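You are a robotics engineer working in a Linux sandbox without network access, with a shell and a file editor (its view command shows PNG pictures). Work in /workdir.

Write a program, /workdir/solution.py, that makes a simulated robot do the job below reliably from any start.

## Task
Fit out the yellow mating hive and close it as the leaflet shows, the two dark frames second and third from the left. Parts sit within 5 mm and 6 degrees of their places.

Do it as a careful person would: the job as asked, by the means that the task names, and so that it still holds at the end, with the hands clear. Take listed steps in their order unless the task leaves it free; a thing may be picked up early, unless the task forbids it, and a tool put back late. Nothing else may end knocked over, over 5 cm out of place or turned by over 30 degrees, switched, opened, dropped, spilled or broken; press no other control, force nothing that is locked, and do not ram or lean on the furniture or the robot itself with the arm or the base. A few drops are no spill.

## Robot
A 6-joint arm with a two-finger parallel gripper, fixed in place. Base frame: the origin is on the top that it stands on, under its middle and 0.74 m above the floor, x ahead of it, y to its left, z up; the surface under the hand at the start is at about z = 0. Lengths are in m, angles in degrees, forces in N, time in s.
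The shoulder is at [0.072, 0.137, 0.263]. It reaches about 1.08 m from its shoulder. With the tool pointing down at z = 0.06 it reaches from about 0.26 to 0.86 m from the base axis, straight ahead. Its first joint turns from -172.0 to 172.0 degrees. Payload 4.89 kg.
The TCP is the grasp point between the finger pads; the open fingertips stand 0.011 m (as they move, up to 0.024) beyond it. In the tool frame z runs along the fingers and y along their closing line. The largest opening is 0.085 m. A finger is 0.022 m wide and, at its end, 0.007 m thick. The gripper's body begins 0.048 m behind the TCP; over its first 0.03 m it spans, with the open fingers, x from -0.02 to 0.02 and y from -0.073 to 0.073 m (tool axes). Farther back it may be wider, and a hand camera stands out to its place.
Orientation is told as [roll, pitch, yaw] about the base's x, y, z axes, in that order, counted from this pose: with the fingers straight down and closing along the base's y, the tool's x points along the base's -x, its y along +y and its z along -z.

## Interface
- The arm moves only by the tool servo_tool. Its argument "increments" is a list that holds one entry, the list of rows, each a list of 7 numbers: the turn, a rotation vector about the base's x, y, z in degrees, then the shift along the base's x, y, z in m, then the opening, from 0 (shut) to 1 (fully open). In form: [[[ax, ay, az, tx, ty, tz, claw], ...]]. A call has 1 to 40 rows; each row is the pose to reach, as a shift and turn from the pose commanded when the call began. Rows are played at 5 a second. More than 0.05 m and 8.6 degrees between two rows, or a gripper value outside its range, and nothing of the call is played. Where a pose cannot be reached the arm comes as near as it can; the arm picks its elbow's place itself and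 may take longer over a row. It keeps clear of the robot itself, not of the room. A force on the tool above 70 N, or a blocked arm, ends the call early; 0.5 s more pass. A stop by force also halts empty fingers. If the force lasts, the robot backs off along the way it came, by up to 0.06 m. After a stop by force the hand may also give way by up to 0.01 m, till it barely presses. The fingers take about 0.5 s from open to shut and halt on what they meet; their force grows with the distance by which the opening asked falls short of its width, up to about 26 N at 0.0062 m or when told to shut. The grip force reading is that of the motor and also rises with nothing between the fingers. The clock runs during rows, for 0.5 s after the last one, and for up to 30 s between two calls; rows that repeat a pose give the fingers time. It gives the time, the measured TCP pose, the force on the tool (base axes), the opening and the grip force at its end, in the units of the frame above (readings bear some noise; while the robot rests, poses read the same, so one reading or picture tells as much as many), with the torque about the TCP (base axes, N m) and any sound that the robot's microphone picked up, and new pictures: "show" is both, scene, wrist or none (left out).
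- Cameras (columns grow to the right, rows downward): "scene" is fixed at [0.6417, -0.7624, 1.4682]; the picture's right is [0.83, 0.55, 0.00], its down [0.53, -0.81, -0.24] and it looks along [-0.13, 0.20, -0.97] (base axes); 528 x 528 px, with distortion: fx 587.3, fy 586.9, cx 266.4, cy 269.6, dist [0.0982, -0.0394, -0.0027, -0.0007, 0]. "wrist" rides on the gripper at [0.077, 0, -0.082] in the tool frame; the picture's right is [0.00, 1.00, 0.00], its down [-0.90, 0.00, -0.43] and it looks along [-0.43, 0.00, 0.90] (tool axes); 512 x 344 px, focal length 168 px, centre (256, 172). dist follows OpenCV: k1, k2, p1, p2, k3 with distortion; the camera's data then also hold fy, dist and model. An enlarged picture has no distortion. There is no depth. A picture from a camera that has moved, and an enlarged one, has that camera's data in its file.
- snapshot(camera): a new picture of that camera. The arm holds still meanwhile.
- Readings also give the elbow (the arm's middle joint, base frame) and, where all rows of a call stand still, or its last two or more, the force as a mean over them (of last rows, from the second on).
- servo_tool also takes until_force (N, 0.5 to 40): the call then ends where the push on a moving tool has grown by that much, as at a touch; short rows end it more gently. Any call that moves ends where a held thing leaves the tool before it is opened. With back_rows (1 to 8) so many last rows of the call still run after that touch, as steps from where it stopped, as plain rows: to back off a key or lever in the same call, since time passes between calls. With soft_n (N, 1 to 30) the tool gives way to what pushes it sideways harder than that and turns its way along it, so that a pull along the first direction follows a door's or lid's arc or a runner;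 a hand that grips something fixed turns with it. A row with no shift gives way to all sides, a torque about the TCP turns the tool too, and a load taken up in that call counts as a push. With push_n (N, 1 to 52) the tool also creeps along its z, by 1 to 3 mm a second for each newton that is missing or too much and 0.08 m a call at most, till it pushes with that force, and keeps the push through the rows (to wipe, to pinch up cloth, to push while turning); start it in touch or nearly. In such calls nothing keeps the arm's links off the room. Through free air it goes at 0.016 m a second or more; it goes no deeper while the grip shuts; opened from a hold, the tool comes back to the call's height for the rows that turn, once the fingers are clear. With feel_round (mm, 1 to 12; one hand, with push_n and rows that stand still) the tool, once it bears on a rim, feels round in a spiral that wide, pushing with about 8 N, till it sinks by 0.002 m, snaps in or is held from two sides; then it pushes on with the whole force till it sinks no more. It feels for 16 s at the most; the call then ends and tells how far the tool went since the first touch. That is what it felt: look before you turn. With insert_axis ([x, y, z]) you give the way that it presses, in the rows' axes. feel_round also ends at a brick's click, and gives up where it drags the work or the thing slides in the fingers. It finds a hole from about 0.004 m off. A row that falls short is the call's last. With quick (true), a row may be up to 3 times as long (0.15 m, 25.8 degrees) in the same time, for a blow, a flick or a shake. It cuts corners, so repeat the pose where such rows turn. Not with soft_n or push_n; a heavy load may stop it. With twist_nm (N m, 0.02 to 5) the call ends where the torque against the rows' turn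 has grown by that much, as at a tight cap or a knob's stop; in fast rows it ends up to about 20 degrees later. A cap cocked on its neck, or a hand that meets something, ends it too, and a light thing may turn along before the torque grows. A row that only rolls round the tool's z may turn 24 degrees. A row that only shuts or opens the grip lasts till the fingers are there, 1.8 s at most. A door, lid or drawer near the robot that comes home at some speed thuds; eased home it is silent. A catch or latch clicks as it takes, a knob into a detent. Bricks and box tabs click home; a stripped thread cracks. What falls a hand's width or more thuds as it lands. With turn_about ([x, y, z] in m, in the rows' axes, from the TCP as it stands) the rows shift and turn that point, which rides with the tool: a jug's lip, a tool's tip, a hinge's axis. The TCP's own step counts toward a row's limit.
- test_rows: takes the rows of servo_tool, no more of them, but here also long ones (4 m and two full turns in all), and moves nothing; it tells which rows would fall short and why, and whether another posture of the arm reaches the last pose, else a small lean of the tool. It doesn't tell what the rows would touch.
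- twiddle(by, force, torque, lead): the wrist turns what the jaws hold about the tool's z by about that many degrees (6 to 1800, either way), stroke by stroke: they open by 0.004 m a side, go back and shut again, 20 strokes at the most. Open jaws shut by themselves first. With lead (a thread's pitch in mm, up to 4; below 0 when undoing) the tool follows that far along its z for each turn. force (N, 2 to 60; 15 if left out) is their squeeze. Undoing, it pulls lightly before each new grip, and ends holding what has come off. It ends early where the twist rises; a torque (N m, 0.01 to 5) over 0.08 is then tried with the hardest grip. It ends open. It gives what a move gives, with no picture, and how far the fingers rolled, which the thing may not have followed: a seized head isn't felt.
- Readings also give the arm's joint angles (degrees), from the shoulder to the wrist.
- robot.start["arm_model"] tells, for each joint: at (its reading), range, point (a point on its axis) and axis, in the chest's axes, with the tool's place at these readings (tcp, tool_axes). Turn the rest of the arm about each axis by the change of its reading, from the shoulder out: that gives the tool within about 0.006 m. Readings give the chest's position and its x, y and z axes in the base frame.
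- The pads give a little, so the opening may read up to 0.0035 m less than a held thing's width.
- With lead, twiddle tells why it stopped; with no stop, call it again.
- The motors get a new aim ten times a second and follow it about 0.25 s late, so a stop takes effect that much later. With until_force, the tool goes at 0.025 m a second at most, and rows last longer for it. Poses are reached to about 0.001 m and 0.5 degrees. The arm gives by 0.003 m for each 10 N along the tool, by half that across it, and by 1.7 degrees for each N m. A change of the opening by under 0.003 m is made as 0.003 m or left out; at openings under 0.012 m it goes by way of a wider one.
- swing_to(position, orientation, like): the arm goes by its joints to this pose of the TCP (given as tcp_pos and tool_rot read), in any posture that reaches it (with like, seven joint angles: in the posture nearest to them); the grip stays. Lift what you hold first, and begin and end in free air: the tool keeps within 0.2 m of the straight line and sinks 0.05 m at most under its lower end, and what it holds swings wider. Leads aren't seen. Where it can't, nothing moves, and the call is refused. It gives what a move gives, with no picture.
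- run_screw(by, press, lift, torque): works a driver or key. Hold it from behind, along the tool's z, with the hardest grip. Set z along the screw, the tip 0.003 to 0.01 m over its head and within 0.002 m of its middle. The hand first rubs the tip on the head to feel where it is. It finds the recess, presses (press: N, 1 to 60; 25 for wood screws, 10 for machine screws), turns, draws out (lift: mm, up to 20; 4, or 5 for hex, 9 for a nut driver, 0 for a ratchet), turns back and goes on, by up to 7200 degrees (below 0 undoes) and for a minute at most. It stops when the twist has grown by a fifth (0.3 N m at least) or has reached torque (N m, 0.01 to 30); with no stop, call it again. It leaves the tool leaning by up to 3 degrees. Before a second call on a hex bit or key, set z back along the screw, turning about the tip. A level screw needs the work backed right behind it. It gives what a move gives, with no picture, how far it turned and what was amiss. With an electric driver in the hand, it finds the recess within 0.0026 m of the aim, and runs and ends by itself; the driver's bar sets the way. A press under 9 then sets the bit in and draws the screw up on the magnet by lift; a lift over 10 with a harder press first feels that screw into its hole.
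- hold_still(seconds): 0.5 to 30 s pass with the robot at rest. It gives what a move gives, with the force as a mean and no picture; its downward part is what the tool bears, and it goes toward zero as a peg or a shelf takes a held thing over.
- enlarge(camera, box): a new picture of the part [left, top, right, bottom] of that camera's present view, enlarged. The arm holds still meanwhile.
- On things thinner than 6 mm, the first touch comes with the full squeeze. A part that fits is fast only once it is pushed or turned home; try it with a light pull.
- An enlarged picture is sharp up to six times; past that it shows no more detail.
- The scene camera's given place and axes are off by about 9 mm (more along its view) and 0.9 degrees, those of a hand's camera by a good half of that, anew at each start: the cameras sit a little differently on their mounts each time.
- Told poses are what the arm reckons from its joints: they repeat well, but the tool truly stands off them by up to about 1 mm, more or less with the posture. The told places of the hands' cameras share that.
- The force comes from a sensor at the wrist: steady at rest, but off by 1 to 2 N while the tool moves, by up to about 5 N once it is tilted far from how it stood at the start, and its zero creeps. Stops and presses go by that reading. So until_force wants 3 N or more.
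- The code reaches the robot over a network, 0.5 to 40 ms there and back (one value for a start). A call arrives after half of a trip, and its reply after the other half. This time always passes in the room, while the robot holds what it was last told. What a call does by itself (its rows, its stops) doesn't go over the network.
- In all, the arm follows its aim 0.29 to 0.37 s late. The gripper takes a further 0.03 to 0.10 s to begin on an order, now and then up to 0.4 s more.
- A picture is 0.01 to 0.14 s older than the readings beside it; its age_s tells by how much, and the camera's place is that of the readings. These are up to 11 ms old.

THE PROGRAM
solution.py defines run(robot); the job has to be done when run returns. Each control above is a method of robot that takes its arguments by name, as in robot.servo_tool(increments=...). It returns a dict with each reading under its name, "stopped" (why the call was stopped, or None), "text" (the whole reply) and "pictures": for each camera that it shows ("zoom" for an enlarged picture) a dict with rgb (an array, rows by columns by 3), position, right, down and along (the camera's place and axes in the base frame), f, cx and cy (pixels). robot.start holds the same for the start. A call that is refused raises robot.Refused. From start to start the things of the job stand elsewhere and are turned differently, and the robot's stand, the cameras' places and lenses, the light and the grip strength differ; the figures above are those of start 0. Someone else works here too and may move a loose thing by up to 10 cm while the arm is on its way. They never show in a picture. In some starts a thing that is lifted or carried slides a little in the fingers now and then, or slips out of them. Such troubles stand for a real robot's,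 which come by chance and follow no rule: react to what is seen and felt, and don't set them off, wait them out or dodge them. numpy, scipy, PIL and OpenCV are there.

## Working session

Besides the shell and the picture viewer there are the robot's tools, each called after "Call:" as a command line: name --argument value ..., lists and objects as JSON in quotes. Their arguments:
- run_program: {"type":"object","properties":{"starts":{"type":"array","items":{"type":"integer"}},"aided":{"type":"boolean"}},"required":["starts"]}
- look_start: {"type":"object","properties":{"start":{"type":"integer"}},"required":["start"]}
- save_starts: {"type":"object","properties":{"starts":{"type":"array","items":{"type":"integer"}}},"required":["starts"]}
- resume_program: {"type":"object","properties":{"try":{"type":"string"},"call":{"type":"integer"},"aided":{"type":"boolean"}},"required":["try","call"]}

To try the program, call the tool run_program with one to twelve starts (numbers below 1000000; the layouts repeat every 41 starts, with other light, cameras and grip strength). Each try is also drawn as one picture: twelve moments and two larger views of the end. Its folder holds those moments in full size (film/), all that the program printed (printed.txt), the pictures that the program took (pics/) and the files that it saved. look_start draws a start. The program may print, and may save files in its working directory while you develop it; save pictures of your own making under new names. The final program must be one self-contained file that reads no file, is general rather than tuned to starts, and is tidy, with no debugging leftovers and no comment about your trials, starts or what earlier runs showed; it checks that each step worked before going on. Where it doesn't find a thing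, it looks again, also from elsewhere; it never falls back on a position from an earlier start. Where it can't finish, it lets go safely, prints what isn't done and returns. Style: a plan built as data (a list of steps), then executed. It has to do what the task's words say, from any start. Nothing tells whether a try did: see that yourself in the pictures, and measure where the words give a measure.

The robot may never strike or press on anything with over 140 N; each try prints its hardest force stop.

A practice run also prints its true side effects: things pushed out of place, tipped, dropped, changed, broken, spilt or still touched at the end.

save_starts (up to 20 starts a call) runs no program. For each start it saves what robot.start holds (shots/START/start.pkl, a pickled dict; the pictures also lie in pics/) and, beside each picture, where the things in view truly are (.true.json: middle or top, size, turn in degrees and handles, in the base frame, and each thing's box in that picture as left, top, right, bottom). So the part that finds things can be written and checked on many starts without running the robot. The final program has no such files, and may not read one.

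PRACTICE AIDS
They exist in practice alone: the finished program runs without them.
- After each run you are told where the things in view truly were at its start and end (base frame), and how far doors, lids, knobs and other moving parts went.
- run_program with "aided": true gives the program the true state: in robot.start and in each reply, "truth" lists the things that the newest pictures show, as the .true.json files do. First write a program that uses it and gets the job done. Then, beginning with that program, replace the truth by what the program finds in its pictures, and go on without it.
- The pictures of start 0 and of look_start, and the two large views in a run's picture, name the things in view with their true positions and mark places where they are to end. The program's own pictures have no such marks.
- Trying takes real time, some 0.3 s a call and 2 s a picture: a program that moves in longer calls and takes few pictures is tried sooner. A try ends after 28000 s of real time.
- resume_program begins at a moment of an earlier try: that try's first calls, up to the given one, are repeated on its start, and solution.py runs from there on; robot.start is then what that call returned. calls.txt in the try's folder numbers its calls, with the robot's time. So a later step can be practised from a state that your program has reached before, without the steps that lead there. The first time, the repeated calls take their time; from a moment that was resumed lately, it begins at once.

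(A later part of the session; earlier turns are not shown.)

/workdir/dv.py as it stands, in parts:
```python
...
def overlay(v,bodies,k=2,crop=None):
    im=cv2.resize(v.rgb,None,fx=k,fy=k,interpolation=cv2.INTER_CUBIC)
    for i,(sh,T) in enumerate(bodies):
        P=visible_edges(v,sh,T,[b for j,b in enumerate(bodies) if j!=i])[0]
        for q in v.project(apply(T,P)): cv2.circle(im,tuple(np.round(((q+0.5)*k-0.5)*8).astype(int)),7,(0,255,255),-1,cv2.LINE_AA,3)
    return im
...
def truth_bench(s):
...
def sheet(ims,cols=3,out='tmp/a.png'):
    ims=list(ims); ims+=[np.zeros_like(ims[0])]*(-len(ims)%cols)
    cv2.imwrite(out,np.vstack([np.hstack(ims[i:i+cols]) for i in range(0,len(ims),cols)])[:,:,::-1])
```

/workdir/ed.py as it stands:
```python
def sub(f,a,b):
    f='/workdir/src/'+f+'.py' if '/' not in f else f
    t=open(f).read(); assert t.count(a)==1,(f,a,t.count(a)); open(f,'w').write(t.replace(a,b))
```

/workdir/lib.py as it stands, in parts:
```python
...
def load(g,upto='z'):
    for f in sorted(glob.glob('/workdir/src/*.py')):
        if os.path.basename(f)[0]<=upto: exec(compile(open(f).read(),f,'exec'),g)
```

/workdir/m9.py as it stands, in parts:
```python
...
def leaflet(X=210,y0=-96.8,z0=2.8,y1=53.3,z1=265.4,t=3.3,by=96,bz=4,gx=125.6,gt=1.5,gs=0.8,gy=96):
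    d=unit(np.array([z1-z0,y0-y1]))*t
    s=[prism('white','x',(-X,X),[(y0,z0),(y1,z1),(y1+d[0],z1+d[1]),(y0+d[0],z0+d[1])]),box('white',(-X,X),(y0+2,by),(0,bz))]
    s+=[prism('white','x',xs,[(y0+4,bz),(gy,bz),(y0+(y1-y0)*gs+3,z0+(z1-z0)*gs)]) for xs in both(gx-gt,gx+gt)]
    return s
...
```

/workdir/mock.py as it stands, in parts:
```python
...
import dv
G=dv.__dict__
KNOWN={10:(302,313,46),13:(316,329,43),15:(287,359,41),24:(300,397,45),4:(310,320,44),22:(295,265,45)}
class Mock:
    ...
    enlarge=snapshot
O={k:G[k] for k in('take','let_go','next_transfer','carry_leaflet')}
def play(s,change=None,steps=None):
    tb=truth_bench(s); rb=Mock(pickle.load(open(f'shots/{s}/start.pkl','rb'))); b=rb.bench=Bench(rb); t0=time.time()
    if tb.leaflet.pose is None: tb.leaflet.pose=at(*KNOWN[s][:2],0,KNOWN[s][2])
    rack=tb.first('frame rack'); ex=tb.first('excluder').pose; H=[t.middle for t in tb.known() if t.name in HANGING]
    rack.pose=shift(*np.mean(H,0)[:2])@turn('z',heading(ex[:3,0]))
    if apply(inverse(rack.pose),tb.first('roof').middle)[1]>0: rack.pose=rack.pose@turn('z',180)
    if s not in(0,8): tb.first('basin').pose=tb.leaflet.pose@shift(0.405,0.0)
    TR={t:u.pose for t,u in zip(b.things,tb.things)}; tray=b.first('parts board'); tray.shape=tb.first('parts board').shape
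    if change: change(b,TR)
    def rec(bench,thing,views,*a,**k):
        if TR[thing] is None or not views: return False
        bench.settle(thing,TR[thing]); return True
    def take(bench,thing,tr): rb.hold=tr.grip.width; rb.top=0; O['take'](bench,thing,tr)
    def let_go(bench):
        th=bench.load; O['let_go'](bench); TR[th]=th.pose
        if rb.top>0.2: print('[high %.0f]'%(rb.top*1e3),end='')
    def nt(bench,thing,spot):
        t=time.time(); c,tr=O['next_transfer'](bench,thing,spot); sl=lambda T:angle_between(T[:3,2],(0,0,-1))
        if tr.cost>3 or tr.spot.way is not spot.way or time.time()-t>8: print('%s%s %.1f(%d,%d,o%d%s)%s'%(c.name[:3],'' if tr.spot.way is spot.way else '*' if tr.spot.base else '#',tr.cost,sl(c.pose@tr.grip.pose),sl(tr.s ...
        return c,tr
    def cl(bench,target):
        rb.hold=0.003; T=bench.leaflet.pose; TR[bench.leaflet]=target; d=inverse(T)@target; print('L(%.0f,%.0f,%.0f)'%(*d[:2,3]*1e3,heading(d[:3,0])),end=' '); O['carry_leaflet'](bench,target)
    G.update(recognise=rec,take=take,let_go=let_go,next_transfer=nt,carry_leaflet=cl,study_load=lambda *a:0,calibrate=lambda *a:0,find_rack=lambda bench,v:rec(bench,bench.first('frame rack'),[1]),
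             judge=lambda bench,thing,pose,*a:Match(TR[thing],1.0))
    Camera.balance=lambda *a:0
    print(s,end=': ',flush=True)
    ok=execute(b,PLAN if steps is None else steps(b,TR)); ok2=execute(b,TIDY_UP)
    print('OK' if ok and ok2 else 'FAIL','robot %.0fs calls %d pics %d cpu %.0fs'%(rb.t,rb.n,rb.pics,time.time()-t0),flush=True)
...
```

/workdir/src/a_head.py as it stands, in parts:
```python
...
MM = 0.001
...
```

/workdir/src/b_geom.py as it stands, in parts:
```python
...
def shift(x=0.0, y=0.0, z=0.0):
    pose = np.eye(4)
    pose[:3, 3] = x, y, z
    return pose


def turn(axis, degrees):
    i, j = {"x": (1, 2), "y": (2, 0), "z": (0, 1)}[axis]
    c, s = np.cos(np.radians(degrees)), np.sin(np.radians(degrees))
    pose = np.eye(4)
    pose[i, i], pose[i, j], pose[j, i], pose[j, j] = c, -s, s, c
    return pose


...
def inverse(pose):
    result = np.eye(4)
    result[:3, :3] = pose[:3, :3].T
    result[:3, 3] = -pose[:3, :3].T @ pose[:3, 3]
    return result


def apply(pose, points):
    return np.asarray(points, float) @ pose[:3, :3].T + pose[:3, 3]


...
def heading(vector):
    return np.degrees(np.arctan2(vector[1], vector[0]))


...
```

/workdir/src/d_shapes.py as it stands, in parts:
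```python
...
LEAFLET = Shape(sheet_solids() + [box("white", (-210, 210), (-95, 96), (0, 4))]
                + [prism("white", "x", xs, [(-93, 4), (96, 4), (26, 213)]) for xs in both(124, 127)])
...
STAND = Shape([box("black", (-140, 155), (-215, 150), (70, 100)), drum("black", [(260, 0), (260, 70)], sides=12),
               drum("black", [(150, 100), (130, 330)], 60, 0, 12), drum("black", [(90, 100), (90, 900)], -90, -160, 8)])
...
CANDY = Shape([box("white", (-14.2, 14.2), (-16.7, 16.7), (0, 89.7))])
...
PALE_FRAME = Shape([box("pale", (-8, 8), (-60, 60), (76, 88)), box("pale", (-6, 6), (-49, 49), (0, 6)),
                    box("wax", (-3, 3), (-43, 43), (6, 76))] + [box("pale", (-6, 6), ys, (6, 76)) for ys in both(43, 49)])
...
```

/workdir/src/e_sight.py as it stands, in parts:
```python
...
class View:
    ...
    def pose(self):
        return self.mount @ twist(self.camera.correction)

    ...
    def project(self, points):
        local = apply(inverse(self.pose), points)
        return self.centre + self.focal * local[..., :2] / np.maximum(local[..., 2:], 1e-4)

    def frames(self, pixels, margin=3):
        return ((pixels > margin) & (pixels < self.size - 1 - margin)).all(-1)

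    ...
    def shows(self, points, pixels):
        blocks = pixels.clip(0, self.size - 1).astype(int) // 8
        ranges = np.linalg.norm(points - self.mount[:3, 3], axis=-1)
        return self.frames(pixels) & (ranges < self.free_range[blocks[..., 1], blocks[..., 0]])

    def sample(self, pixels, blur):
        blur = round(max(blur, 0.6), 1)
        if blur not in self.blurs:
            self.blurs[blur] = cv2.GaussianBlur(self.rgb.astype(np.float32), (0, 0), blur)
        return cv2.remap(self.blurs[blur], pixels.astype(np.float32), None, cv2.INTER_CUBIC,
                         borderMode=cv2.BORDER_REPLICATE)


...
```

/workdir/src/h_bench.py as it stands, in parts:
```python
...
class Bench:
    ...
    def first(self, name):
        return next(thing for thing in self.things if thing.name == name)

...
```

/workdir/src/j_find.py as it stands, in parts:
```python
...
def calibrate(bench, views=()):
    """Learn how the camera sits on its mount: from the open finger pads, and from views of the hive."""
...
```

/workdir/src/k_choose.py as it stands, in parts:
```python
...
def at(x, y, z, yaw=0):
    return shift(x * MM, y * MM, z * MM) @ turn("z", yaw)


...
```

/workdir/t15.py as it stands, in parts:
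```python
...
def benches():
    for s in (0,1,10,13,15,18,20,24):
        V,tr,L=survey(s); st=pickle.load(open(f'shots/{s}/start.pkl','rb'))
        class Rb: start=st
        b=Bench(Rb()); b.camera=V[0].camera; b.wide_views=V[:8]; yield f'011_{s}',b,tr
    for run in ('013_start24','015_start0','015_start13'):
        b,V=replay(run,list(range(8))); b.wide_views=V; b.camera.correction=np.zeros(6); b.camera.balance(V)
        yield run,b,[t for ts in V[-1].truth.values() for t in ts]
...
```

```bash
cd /workdir; python - <<'E'
from ed import sub
m='/workdir/mock.py'
sub(m,"    if tb.leaflet.pose is None: tb.leaflet.pose=at(*KNOWN[s][:2],0,KNOWN[s][2])\n","    for n,T in pickle.load(open('tmp/furn.pkl','rb'))[s].items(): tb.first(n).pose=shift(*T[:2,3])@turn('z',heading(T[:3,0]))\n")
sub(m,"    if s not in(0,8): tb.first('basin').pose=tb.leaflet.pose@shift(0.405,0.0)\n","")
sub(m,"; tray=b.first('parts board'); tray.shape=tb.first('parts board').shape","")
sub(m,"O={k:G[k] for k in('take',","O={k:G[k] for k in('set_down','take',")
sub(m,"    def nt(","    def sd(bench,tr):\n        th=bench.load; O['set_down'](bench,tr); TR[th]=th.pose\n    def nt(")
sub(m,"G.update(recognise=rec,","G.update(set_down=sd,print=lambda *a,**k:print(*[str(x)[:70] for x in a],end='|'),recognise=rec,")
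sub(m,"        if tr.cost>3 or","        if tr.cost>3+4*(c.shape is CANDY or c.shape is PALE_FRAME) or")
t=open(m).read().replace("G=dv.__dict__","G=dv.__dict__; import builtins; print=builtins.print"); open(m,'w').write(t)
E
cat > mk.sh <<'E'
# mk.sh "starts a" "starts b": the mock on two cores
export OMP_NUM_THREADS=1 OPENBLAS_NUM_THREADS=1; M=${M:-mock.py}
(timeout 570 python $M $1 > tmp/m1.txt 2>&1 & timeout 570 python $M $2 > tmp/m2.txt 2>&1; wait); cut -c1-${W:-330} tmp/m1.txt tmp/m2.txt | tail -40
E
bash mk.sh "0 1 2 3 4 5 6 7" "18 13 8 20 21 22 9 17"
```

```text
0: L(0,0,-12) ent* 6.2(5,59,o12,d9) exc 3.3(11,11,o7,d4) Trying again: no free way was found for the arm.|exc 3.3(11,11,o7,d4) dar 4.2(21,21,o7,d9) Trying again: no way was found to take the pale frame.|Trying again: no way was found to take the pale frame.|Trying again: no way was found to take the pale frame.|Trying again: no 
1: L(20,30,-28) can# 0.0(0,0,o12)32s ent* 3.0(28,30,o7) [high 233][high 210]L(-4,-36,28) OK robot 764s calls 243 pics 124 cpu 70s
2: L(0,0,-28) ent 4.6(2,0,o4,d15) [high 210]L(0,0,28) OK robot 691s calls 226 pics 111 cpu 32s
3: L(0,0,-20) ent* 4.3(17,29,o7,d4) [high 210]L(0,0,20) OK robot 739s calls 236 pics 117 cpu 41s
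4: L(0,0,-20) ent* 1.7(1,0,o12) [high 210]L(0,0,20) OK robot 741s calls 238 pics 117 cpu 32s
5: L(0,0,-8) ent* 1.6(18,9,o7) [high 203][high 210]OK robot 704s calls 228 pics 113 cpu 36s
6: L(0,0,-8) ent* 3.3(0,29,o7,d4) [high 210]OK robot 687s calls 223 pics 113 cpu 32s
7: L(0,0,-12) ent* 7.1(23,29,o2) [high 210]L(0,0,12) OK robot 747s calls 241 pics 117 cpu 33s
18: L(80,40,-8) L(0,0,-0) L(0,0,-0) Trying again: no way was found to take the entrance slide.|Trying again: no way was found to take the entrance slide.|Trying again: no way was found to take the entrance slide.|Trying again: no way was found to take the entrance slide.|Trying again: no way was found to take the entrance slide.
13: L(0,0,-8) ent* 3.8(23,29,o4) [high 210]OK robot 688s calls 214 pics 113 cpu 33s
8: L(0,0,-24) ent* 2.3(1,29,o12) exc 3.3(11,11,o7,d4) dar 4.2(21,21,o7,d9) Trying again: no way was found to take the pale frame.|Trying again: no way was found to take the pale frame.|Trying again: no way was found to take the pale frame.|Trying again: no way was found to take the pale frame.|Trying again: no way was found to t
20: L(50,20,-28) [high 221][high 210]L(-35,-41,28) OK robot 679s calls 214 pics 111 cpu 35s
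21: L(30,20,-28) [high 212][high 210]L(-17,-32,28) OK robot 683s calls 215 pics 111 cpu 32s
22: L(20,40,-28) [high 210]L(1,-45,28) OK robot 688s calls 214 pics 111 cpu 33s
9: L(0,20,-0) L(0,0,-0) L(0,0,-0) Trying again: no way was found to take the entrance slide.|Trying again: no way was found to take the entrance slide.|Trying again: no way was found to take the entrance slide.|Trying again: no way was found to take the entrance slide.|Trying again: no way was found to take the entrance slide.|T
17: L(0,0,-24) ent* 4.6(8,45,o7,d4) [high 210]L(0,0,24) OK robot 720s calls 233 pics 117 cpu 34s
```

```bash
cd /workdir; python - <<'E'
from t15 import *
ims=[]
for tag,b,tr in benches():
    if tag not in ('011_18','011_20','015_start13'): continue
    V=b.wide_views; calibrate(b); s=int(re.split('_|start',tag)[-1]); T=truth_bench(s).leaflet.pose
    if T is None: T=at(317,329,0,43)
    P=np.array([0.15,0.12,0.09]); n=[v.frames(v.project(P),30)*(1+v.shows(P,v.project(P)))*apply(inverse(v.pose),P)[2]**-1 for v in V]
    for i in np.argsort(n)[::-1][:3]:
        v=V[i]; v.foreground=v.foreground[:1]; im=overlay(v,[(STAND,np.eye(4)),(LEAFLET,T)],4); c=(v.project(P)*4).astype(int); im=np.pad(im,((300,300),(300,300),(0,0)))
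        ims.append((255*(im[c[1]+80:c[1]+520,c[0]+50:c[0]+550]/255)**0.6).astype(np.uint8))
sheet(ims,3)
E
```

```text
(no output)
```

View /workdir/tmp/a.png

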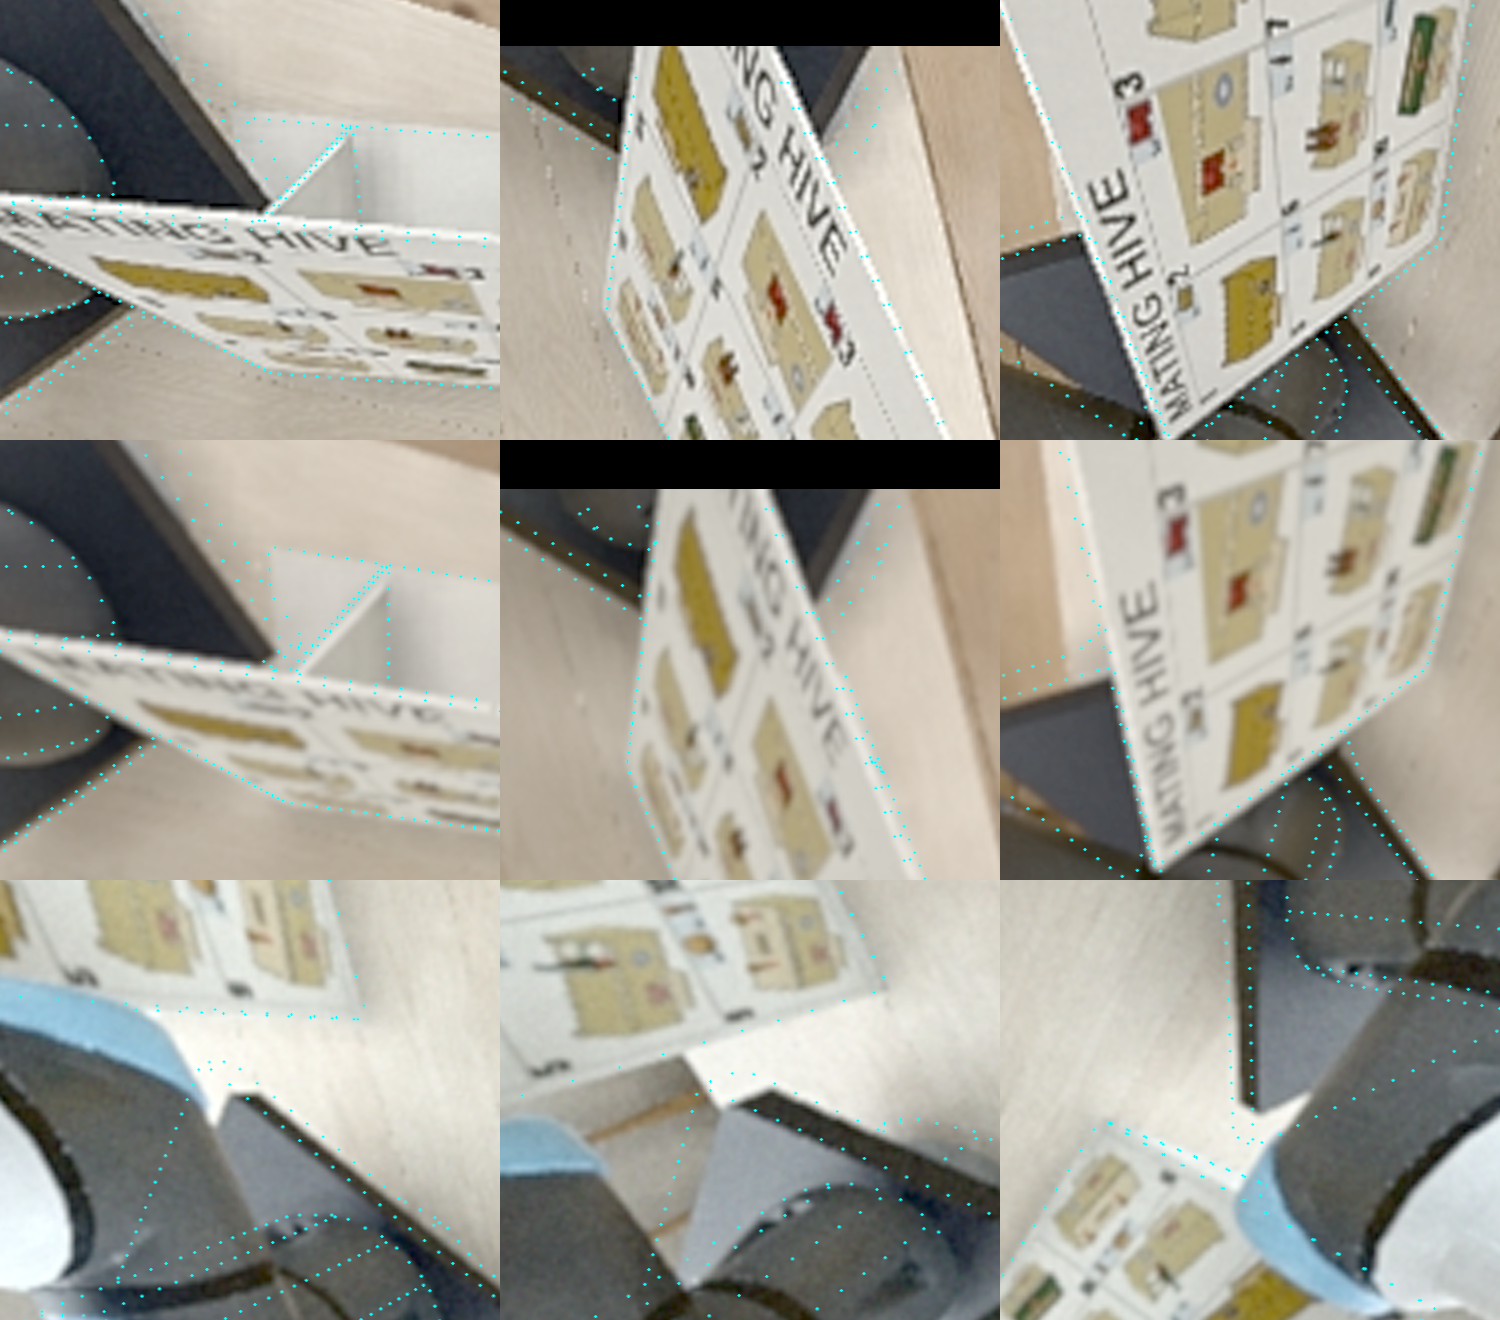

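```bash
cd /workdir; python - <<'E'
from t15 import *
def score(V,P,N):
    # darkness step across the edge through points P, outward direction N
    tot=[]
    for v in V:
        a,b=v.project(P-0.004*N),v.project(P+0.004*N); ok=v.frames(a)&v.frames(b)
        if ok.any(): tot.append(np.clip(v.sample(b[None],0.7)[0][ok].mean(1)-v.sample(a[None],0.7)[0][ok].mean(1),0,60).sum())
    return sum(tot)
ALL=[]
for tag,b,tr in benches():
    calibrate(b); ALL+=b.wide_views
t=np.linspace(0,1,25)[:,None]
for name,f,N,rng in (('ymax',lambda c,z:(1-t)*[0.0,c,z]+t*[0.13,c,z],[0,1,0],range(100,165,3)),('xmax',lambda c,z:(1-t)*[c,-0.18,z]+t*[c,0.09,z],[1,0,0],range(130,175,3)),('ymin',lambda c,z:(1-t)*[-0.05,c,z]+t*[0.13,c,z],[0,-1,0],range(-240,-170,3))):
    R=[(score(ALL,f(c*MM,z*MM),np.array(N)),c,z) for c in rng for z in range(40,130,5)]
    print(name,[(int(s),c,z) for s,c,z in sorted(R)[::-1][:6]])
E
```

```text
ymax [(38277, 136, 85), (38131, 136, 90), (37421, 136, 80), (37404, 133, 85), (36781, 133, 80), (36611, 133, 90)]
xmax [(70027, 148, 65), (68926, 151, 70), (68440, 145, 60), (66892, 151, 65), (66012, 154, 75), (65602, 154, 70)]
ymin [(36016, -219, 95), (34039, -213, 100), (33662, -216, 95), (33349, -222, 90), (32995, -216, 100), (32654, -219, 90)]
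```

```bash
cd /workdir && ls && wc -l src/*.py && cat src/a_head.py src/b_geom.py src/c_colours.py
```

```text
build.py
dev.py
dv.py
ed.py
ev.sh
exp
lg.sh
lib.py
m1.py
m10.py
m2.py
m3.py
m4.py
m5.py
m6.py
m7.py
m8.py
m9.py
mfit.py
mk.sh
mock.py
mont.py
pics
resume.py
runs
shots
solution.py
src
start0
t1.py
t10.py
t11.py
t12.py
t13.py
t14.py
t15.py
t16.py
t17.py
t2.py
t3.py
t4.py
t5.py
t6.py
t7.py
t8.py
t9.py
tmp
v1.py
v2.py
v3.py
v4.py
v5.py
v6.py
v7.py
vw.py
   25 src/a_head.py
  162 src/b_geom.py
   55 src/c_colours.py
  117 src/d_shapes.py
  168 src/e_sight.py
   89 src/f_search.py
  187 src/g_arm.py
  109 src/h_bench.py
   85 src/i_things.py
  164 src/j_find.py
  166 src/k_choose.py
  200 src/l_hands.py
   76 src/m_leaflet.py
   52 src/z_main.py
 1655 total
"""Fit out the mating hive and close it, in the order of the leaflet.

Every part is found with the wrist camera, by matching a solid model to the colours and edges
in the pictures. Grasps are chosen with a model of the arm and hand, and parts are set down by
feel. PLAN, at the end of the file, lists the steps. Lengths are in m and angles in degrees,
but the solid models are written in mm.
"""
import copy
import itertools
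from collections import namedtuple
from functools import cached_property, lru_cache

import cv2
import numpy as np
from scipy.linalg import block_diag
from scipy.ndimage import distance_transform_edt, maximum_filter, minimum_filter
from scipy.spatial import ConvexHull, Delaunay
from scipy.spatial.transform import Rotation, Slerp

MM = 0.001
UP = np.array([0.0, 0.0, 1.0])


class Trouble(Exception):
    """A step did not go as it should."""
# ---------------------------------------------------------------- poses and solids

def shift(x=0.0, y=0.0, z=0.0):
    pose = np.eye(4)
    pose[:3, 3] = x, y, z
    return pose


def turn(axis, degrees):
    i, j = {"x": (1, 2), "y": (2, 0), "z": (0, 1)}[axis]
    c, s = np.cos(np.radians(degrees)), np.sin(np.radians(degrees))
    pose = np.eye(4)
    pose[i, i], pose[i, j], pose[j, i], pose[j, j] = c, -s, s, c
    return pose


def twist(step):
    """The pose made of a shift (the first three numbers) and a rotation vector in radians."""
    pose = shift(*step[:3])
    pose[:3, :3] = Rotation.from_rotvec(step[3:]).as_matrix()
    return pose


def inverse(pose):
    result = np.eye(4)
    result[:3, :3] = pose[:3, :3].T
    result[:3, 3] = -pose[:3, :3].T @ pose[:3, 3]
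    return result


def apply(pose, points):
    return np.asarray(points, float) @ pose[:3, :3].T + pose[:3, 3]


def unit(vectors):
    return vectors / np.maximum(np.linalg.norm(vectors, axis=-1, keepdims=True), 1e-12)


def heading(vector):
    return np.degrees(np.arctan2(vector[1], vector[0]))


def angle_between(a, b):
    return np.degrees(np.arccos(np.clip(unit(np.asarray(a, float)) @ unit(np.asarray(b, float)), -1, 1)))


def rotation_between(a, b):
    """The rotation vector, in degrees about the base's axes, that turns pose a into pose b."""
    return Rotation.from_matrix(b[:3, :3] @ a[:3, :3].T).as_rotvec(degrees=True)


def box(colour, xs, ys, zs):
    return colour, np.array(list(itertools.product(xs, ys, zs)), float)


def prism(colour, axis, span, outline):
    """A convex outline in the two other axes, drawn out along the given one."""
    return colour, np.array([np.insert(np.array(corner, float), "xyz".index(axis), end)
                             for end in span for corner in outline])


def drum(colour, rings, x=0.0, y=0.0, sides=24):
    """A round solid through (diameter, height) rings."""
    angles = np.arange(sides) * 2 * np.pi / sides
    return colour, np.array([(x + d / 2 * np.cos(a), y + d / 2 * np.sin(a), z) for d, z in rings for a in angles])


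def both(low, high):
    """A span and its mirror image."""
    return (low, high), (-high, -low)


class Shape:
    """A union of coloured convex solids."""

    def __init__(self, solids):
        planes, colours, edges, self.first = [], [], [], []
        self.parts, self.solids = solids, [corners * MM for _, corners in solids]
        for (colour, _), corners in zip(solids, self.solids):
            faces = ConvexHull(corners).equations
            faces = faces[np.unique(np.round(faces * [1e3, 1e3, 1e3, 1e5]) + 0.0, axis=0, return_index=True)[1]]
            touches = (np.abs(corners @ faces[:, :3].T + faces[:, 3]) < 1e-6).astype(int)
            edges += [(corners[i], corners[j]) for i, j in np.argwhere(np.triu(touches @ touches.T >= 2, 1))]
            self.first.append(len(colours))
            planes.append(faces)
            colours += [list(COLOURS).index(colour)] * len(faces)
        self.planes, self.colours, self.edges = np.vstack(planes), np.array(colours), np.array(edges)
        self.owners = np.searchsorted(self.first, np.arange(len(colours)), side="right") - 1
        self.corners = np.vstack(self.solids)
        self.low, self.high = self.corners.min(0), self.corners.max(0)
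        self.middle = (self.low + self.high) / 2
        self.radius = np.linalg.norm(self.corners - self.middle, axis=1).max()
        self.wire = np.unique(self.along_edges(0.005, ends=True)[0].round(5), axis=0)
        self.cores = np.array([corners.mean(0) for corners in self.solids])

    def along_edges(self, spacing, ends=False):
        """Points along all edges, with the edges' directions."""
        start, run = self.edges[:, 0], self.edges[:, 1] - self.edges[:, 0]
        counts = np.maximum(1, np.round(np.linalg.norm(run, axis=1) / spacing)).astype(int)
        edge = np.repeat(np.arange(len(run)), counts + ends)
        rank = np.arange(len(edge)) - np.searchsorted(edge, edge)
        share = (rank + (0 if ends else 0.5)) / counts[edge]
        return start[edge] + run[edge] * share[:, None], unit(run[edge])

    def cast(self, origins, rays):
        """How far each ray goes till it meets the shape, and the face that it meets."""
        slope = rays @ self.planes[:, :3].T
        slope[np.abs(slope) < 1e-9] = 1e-9
        reach = -(origins @ self.planes[:, :3].T + self.planes[:, 3]) / slope
        entries = np.where(slope < 0, reach, -np.inf)
        enter = np.maximum.reduceat(entries, self.first, axis=1)
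        leave = np.minimum.reduceat(np.where(slope > 0, reach, np.inf), self.first, axis=1)
        enter[(enter > leave) | (enter <= 0)] = np.inf
        return enter.min(1), np.where(self.owners == enter.argmin(1)[:, None], entries, -np.inf).argmax(1)

    def outline(self, origin, spacing):
        """The edges that show from `origin`: points, the way across, and the colour on each side (-1 beyond)."""
        points, directions = self.along_edges(spacing)
        ranges = np.linalg.norm(points - origin, axis=1)
        across = unit(np.cross(points - origin, directions))
        shows, adjoins, faces = True, False, []
        for side in (-8e-5, 8e-5):
            reach, face = self.cast(origin, unit(points + side * across - origin))
            in_plane = np.abs((points * self.planes[face, :3]).sum(1) + self.planes[face, 3]) < 2e-5
            here = in_plane & (np.abs(reach - ranges) < 0.002)
            shows, adjoins = shows & (here | (reach > ranges)), adjoins | here
            faces.append(np.where(np.isfinite(reach), face, -1))
        faces = np.column_stack(faces)
        colours = np.where(faces < 0, -1, self.colours[faces])
        smooth = (colours[:, 0] == colours[:, 1]) & (self.planes[faces, :3].prod(1).sum(1) > 0.88)
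        keep = shows & adjoins & ~smooth
        return points[keep], across[keep], colours[keep]

    def distance(self, points):
        """A lower bound on each point's distance from the shape, negative inside it."""
        heights = points @ self.planes[:, :3].T + self.planes[:, 3]
        return np.maximum.reduceat(heights, self.first, axis=1).min(1)


def joined(bodies):
    """One shape made of several (shape, pose) bodies."""
    return Shape([(colour, apply(pose, corners * MM) / MM) for shape, pose in bodies for colour, corners in shape.parts])


def gap(shape_a, pose_a, shape_b, pose_b, enough=0.02):
    """The clearance between two shapes, counted up to `enough`."""
    least = enough
    relative = inverse(pose_b) @ pose_a
    corners = apply(relative, shape_a.corners)
    if (corners.min(0) > shape_b.high + enough).any() or (corners.max(0) < shape_b.low - enough).any():
        return least
    for points, shape in ((apply(relative, shape_a.wire), shape_b), (apply(inverse(relative), shape_b.wire), shape_a)):
        near = ((points > shape.low - enough) & (points < shape.high + enough)).all(1)
        if near.any():
            least = min(least, shape.distance(points[near]).min())
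    return least


def overlap(shape_a, pose_a, shape_b, pose_b):
    """Whether two shapes run into each other by more than errors of sight account for."""
    return (gap(shape_a, pose_a, shape_b, pose_b, MM) < -0.0045
            or shape_b.distance(apply(inverse(pose_b) @ pose_a, shape_a.cores)).min() < -0.003)


# ---------------------------------------------------------------- colours

# Each colour: how much it scatters, and its RGB values from shade to full light.
COLOURS = {
    "table": (1.0, [(82, 70, 52), (222, 205, 181)]),
    "white": (1.0, [(71, 70, 60), (252, 250, 236), (255, 255, 255)]),
    "black": (1.2, [(0, 0, 0), (45, 48, 48)]),
    "dark": (1.0, [(26, 16, 2), (50, 35, 12), (84, 65, 37), (110, 90, 62)]),
    "brown": (1.2, [(58, 35, 3), (95, 60, 18), (145, 100, 50)]),
    "comb": (1.0, [(31, 16, 0), (73, 51, 13)]),
    "pale": (1.3, [(62, 45, 6), (108, 80, 24), (143, 112, 52), (170, 145, 97), (250, 220, 158)]),
    "cork": (1.2, [(127, 95, 43), (153, 120, 68), (180, 140, 81), (203, 157, 90)]),
    "wax": (1.6, [(71, 55, 3), (132, 105, 17), (173, 143, 50)]),
    "yellow": (1.5, [(82, 58, 1), (140, 108, 6), (190, 152, 20), (230, 192, 48)]),
    "orange": (1.8, [(48, 22, 0), (135, 86, 9), (209, 133, 19), (250, 170, 35)]),
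    "red": (3.5, [(80, 14, 2), (148, 39, 21), (173, 54, 40), (186, 91, 86)]),
    "green": (1.5, [(0, 10, 0), (0, 27, 4), (28, 69, 27), (74, 132, 86)]),
    "pine": (1.3, [(12, 30, 5), (33, 64, 38), (53, 90, 66), (102, 127, 112)]),
    "blue": (1.3, [(28, 33, 30), (70, 76, 76), (146, 161, 168), (181, 197, 203)]),
    "cloth": (3.0, [(20, 59, 83), (62, 110, 143), (96, 152, 194)]),
}
TABLE_TINT = np.array([167, 155, 136])
COLOUR_AXES = np.array([[0, 1, 0], [0, 1, -1], [1, -1, 0]]) / np.array([[14.0], [6.0], [4.0]])


def likeness(rgb):
    """How like each of the colours each RGB value is, from 0 to 1."""
    seen = (rgb @ COLOUR_AXES.T).astype(np.float32)
    result = np.zeros((len(seen), len(COLOURS)), np.float32)
    for number, (scatter, shades) in enumerate(COLOURS.values()):
        shades = (shades @ COLOUR_AXES.T).astype(np.float32)
        for start, run in zip(shades, np.diff(shades, axis=0)):
            miss = seen - start - np.clip((seen - start) @ run / (run @ run), 0, 1)[:, None] * run
            result[:, number] = np.maximum(result[:, number], (1 + (miss ** 2).sum(1) / (3 * scatter ** 2)) ** -2.5)
    return result


def white_balance(rgb):
    """The gains that give the commonest light tint in a sample of pixels the colour of the table."""
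    light = rgb[(rgb[:, 1] > 115) & (rgb.max(1) < 250) & (rgb.min(1) > 60)]
    wanted = np.log(TABLE_TINT / light)
    wanted -= wanted[:, [1]]
    trials = np.array([(r, 0, b) for r, b in itertools.product(np.arange(-0.12, 0.12, 0.006), repeat=2)])
    votes = [np.exp(-((wanted - trial) ** 2).sum(1) / 0.02 ** 2).sum() + 1 for trial in trials]
    return np.exp(trials[np.argmax(votes * np.exp(-(trials ** 2).sum(1) / 0.14 ** 2))])


def make_palette(gains):
    """For 64 levels of red, green and blue: the chance that a pixel shows each of the colours."""
    levels = np.arange(64) * 4 + 1.5
    like = likeness(np.stack(np.meshgrid(levels, levels, levels, indexing="ij"), -1).reshape(-1, 3) * gains)
    second, best = np.sort(like, axis=1)[:, -2:, None].transpose(1, 0, 2)
    return like / (like + 0.5 * np.where(like == best, second, best) + 0.02)
```

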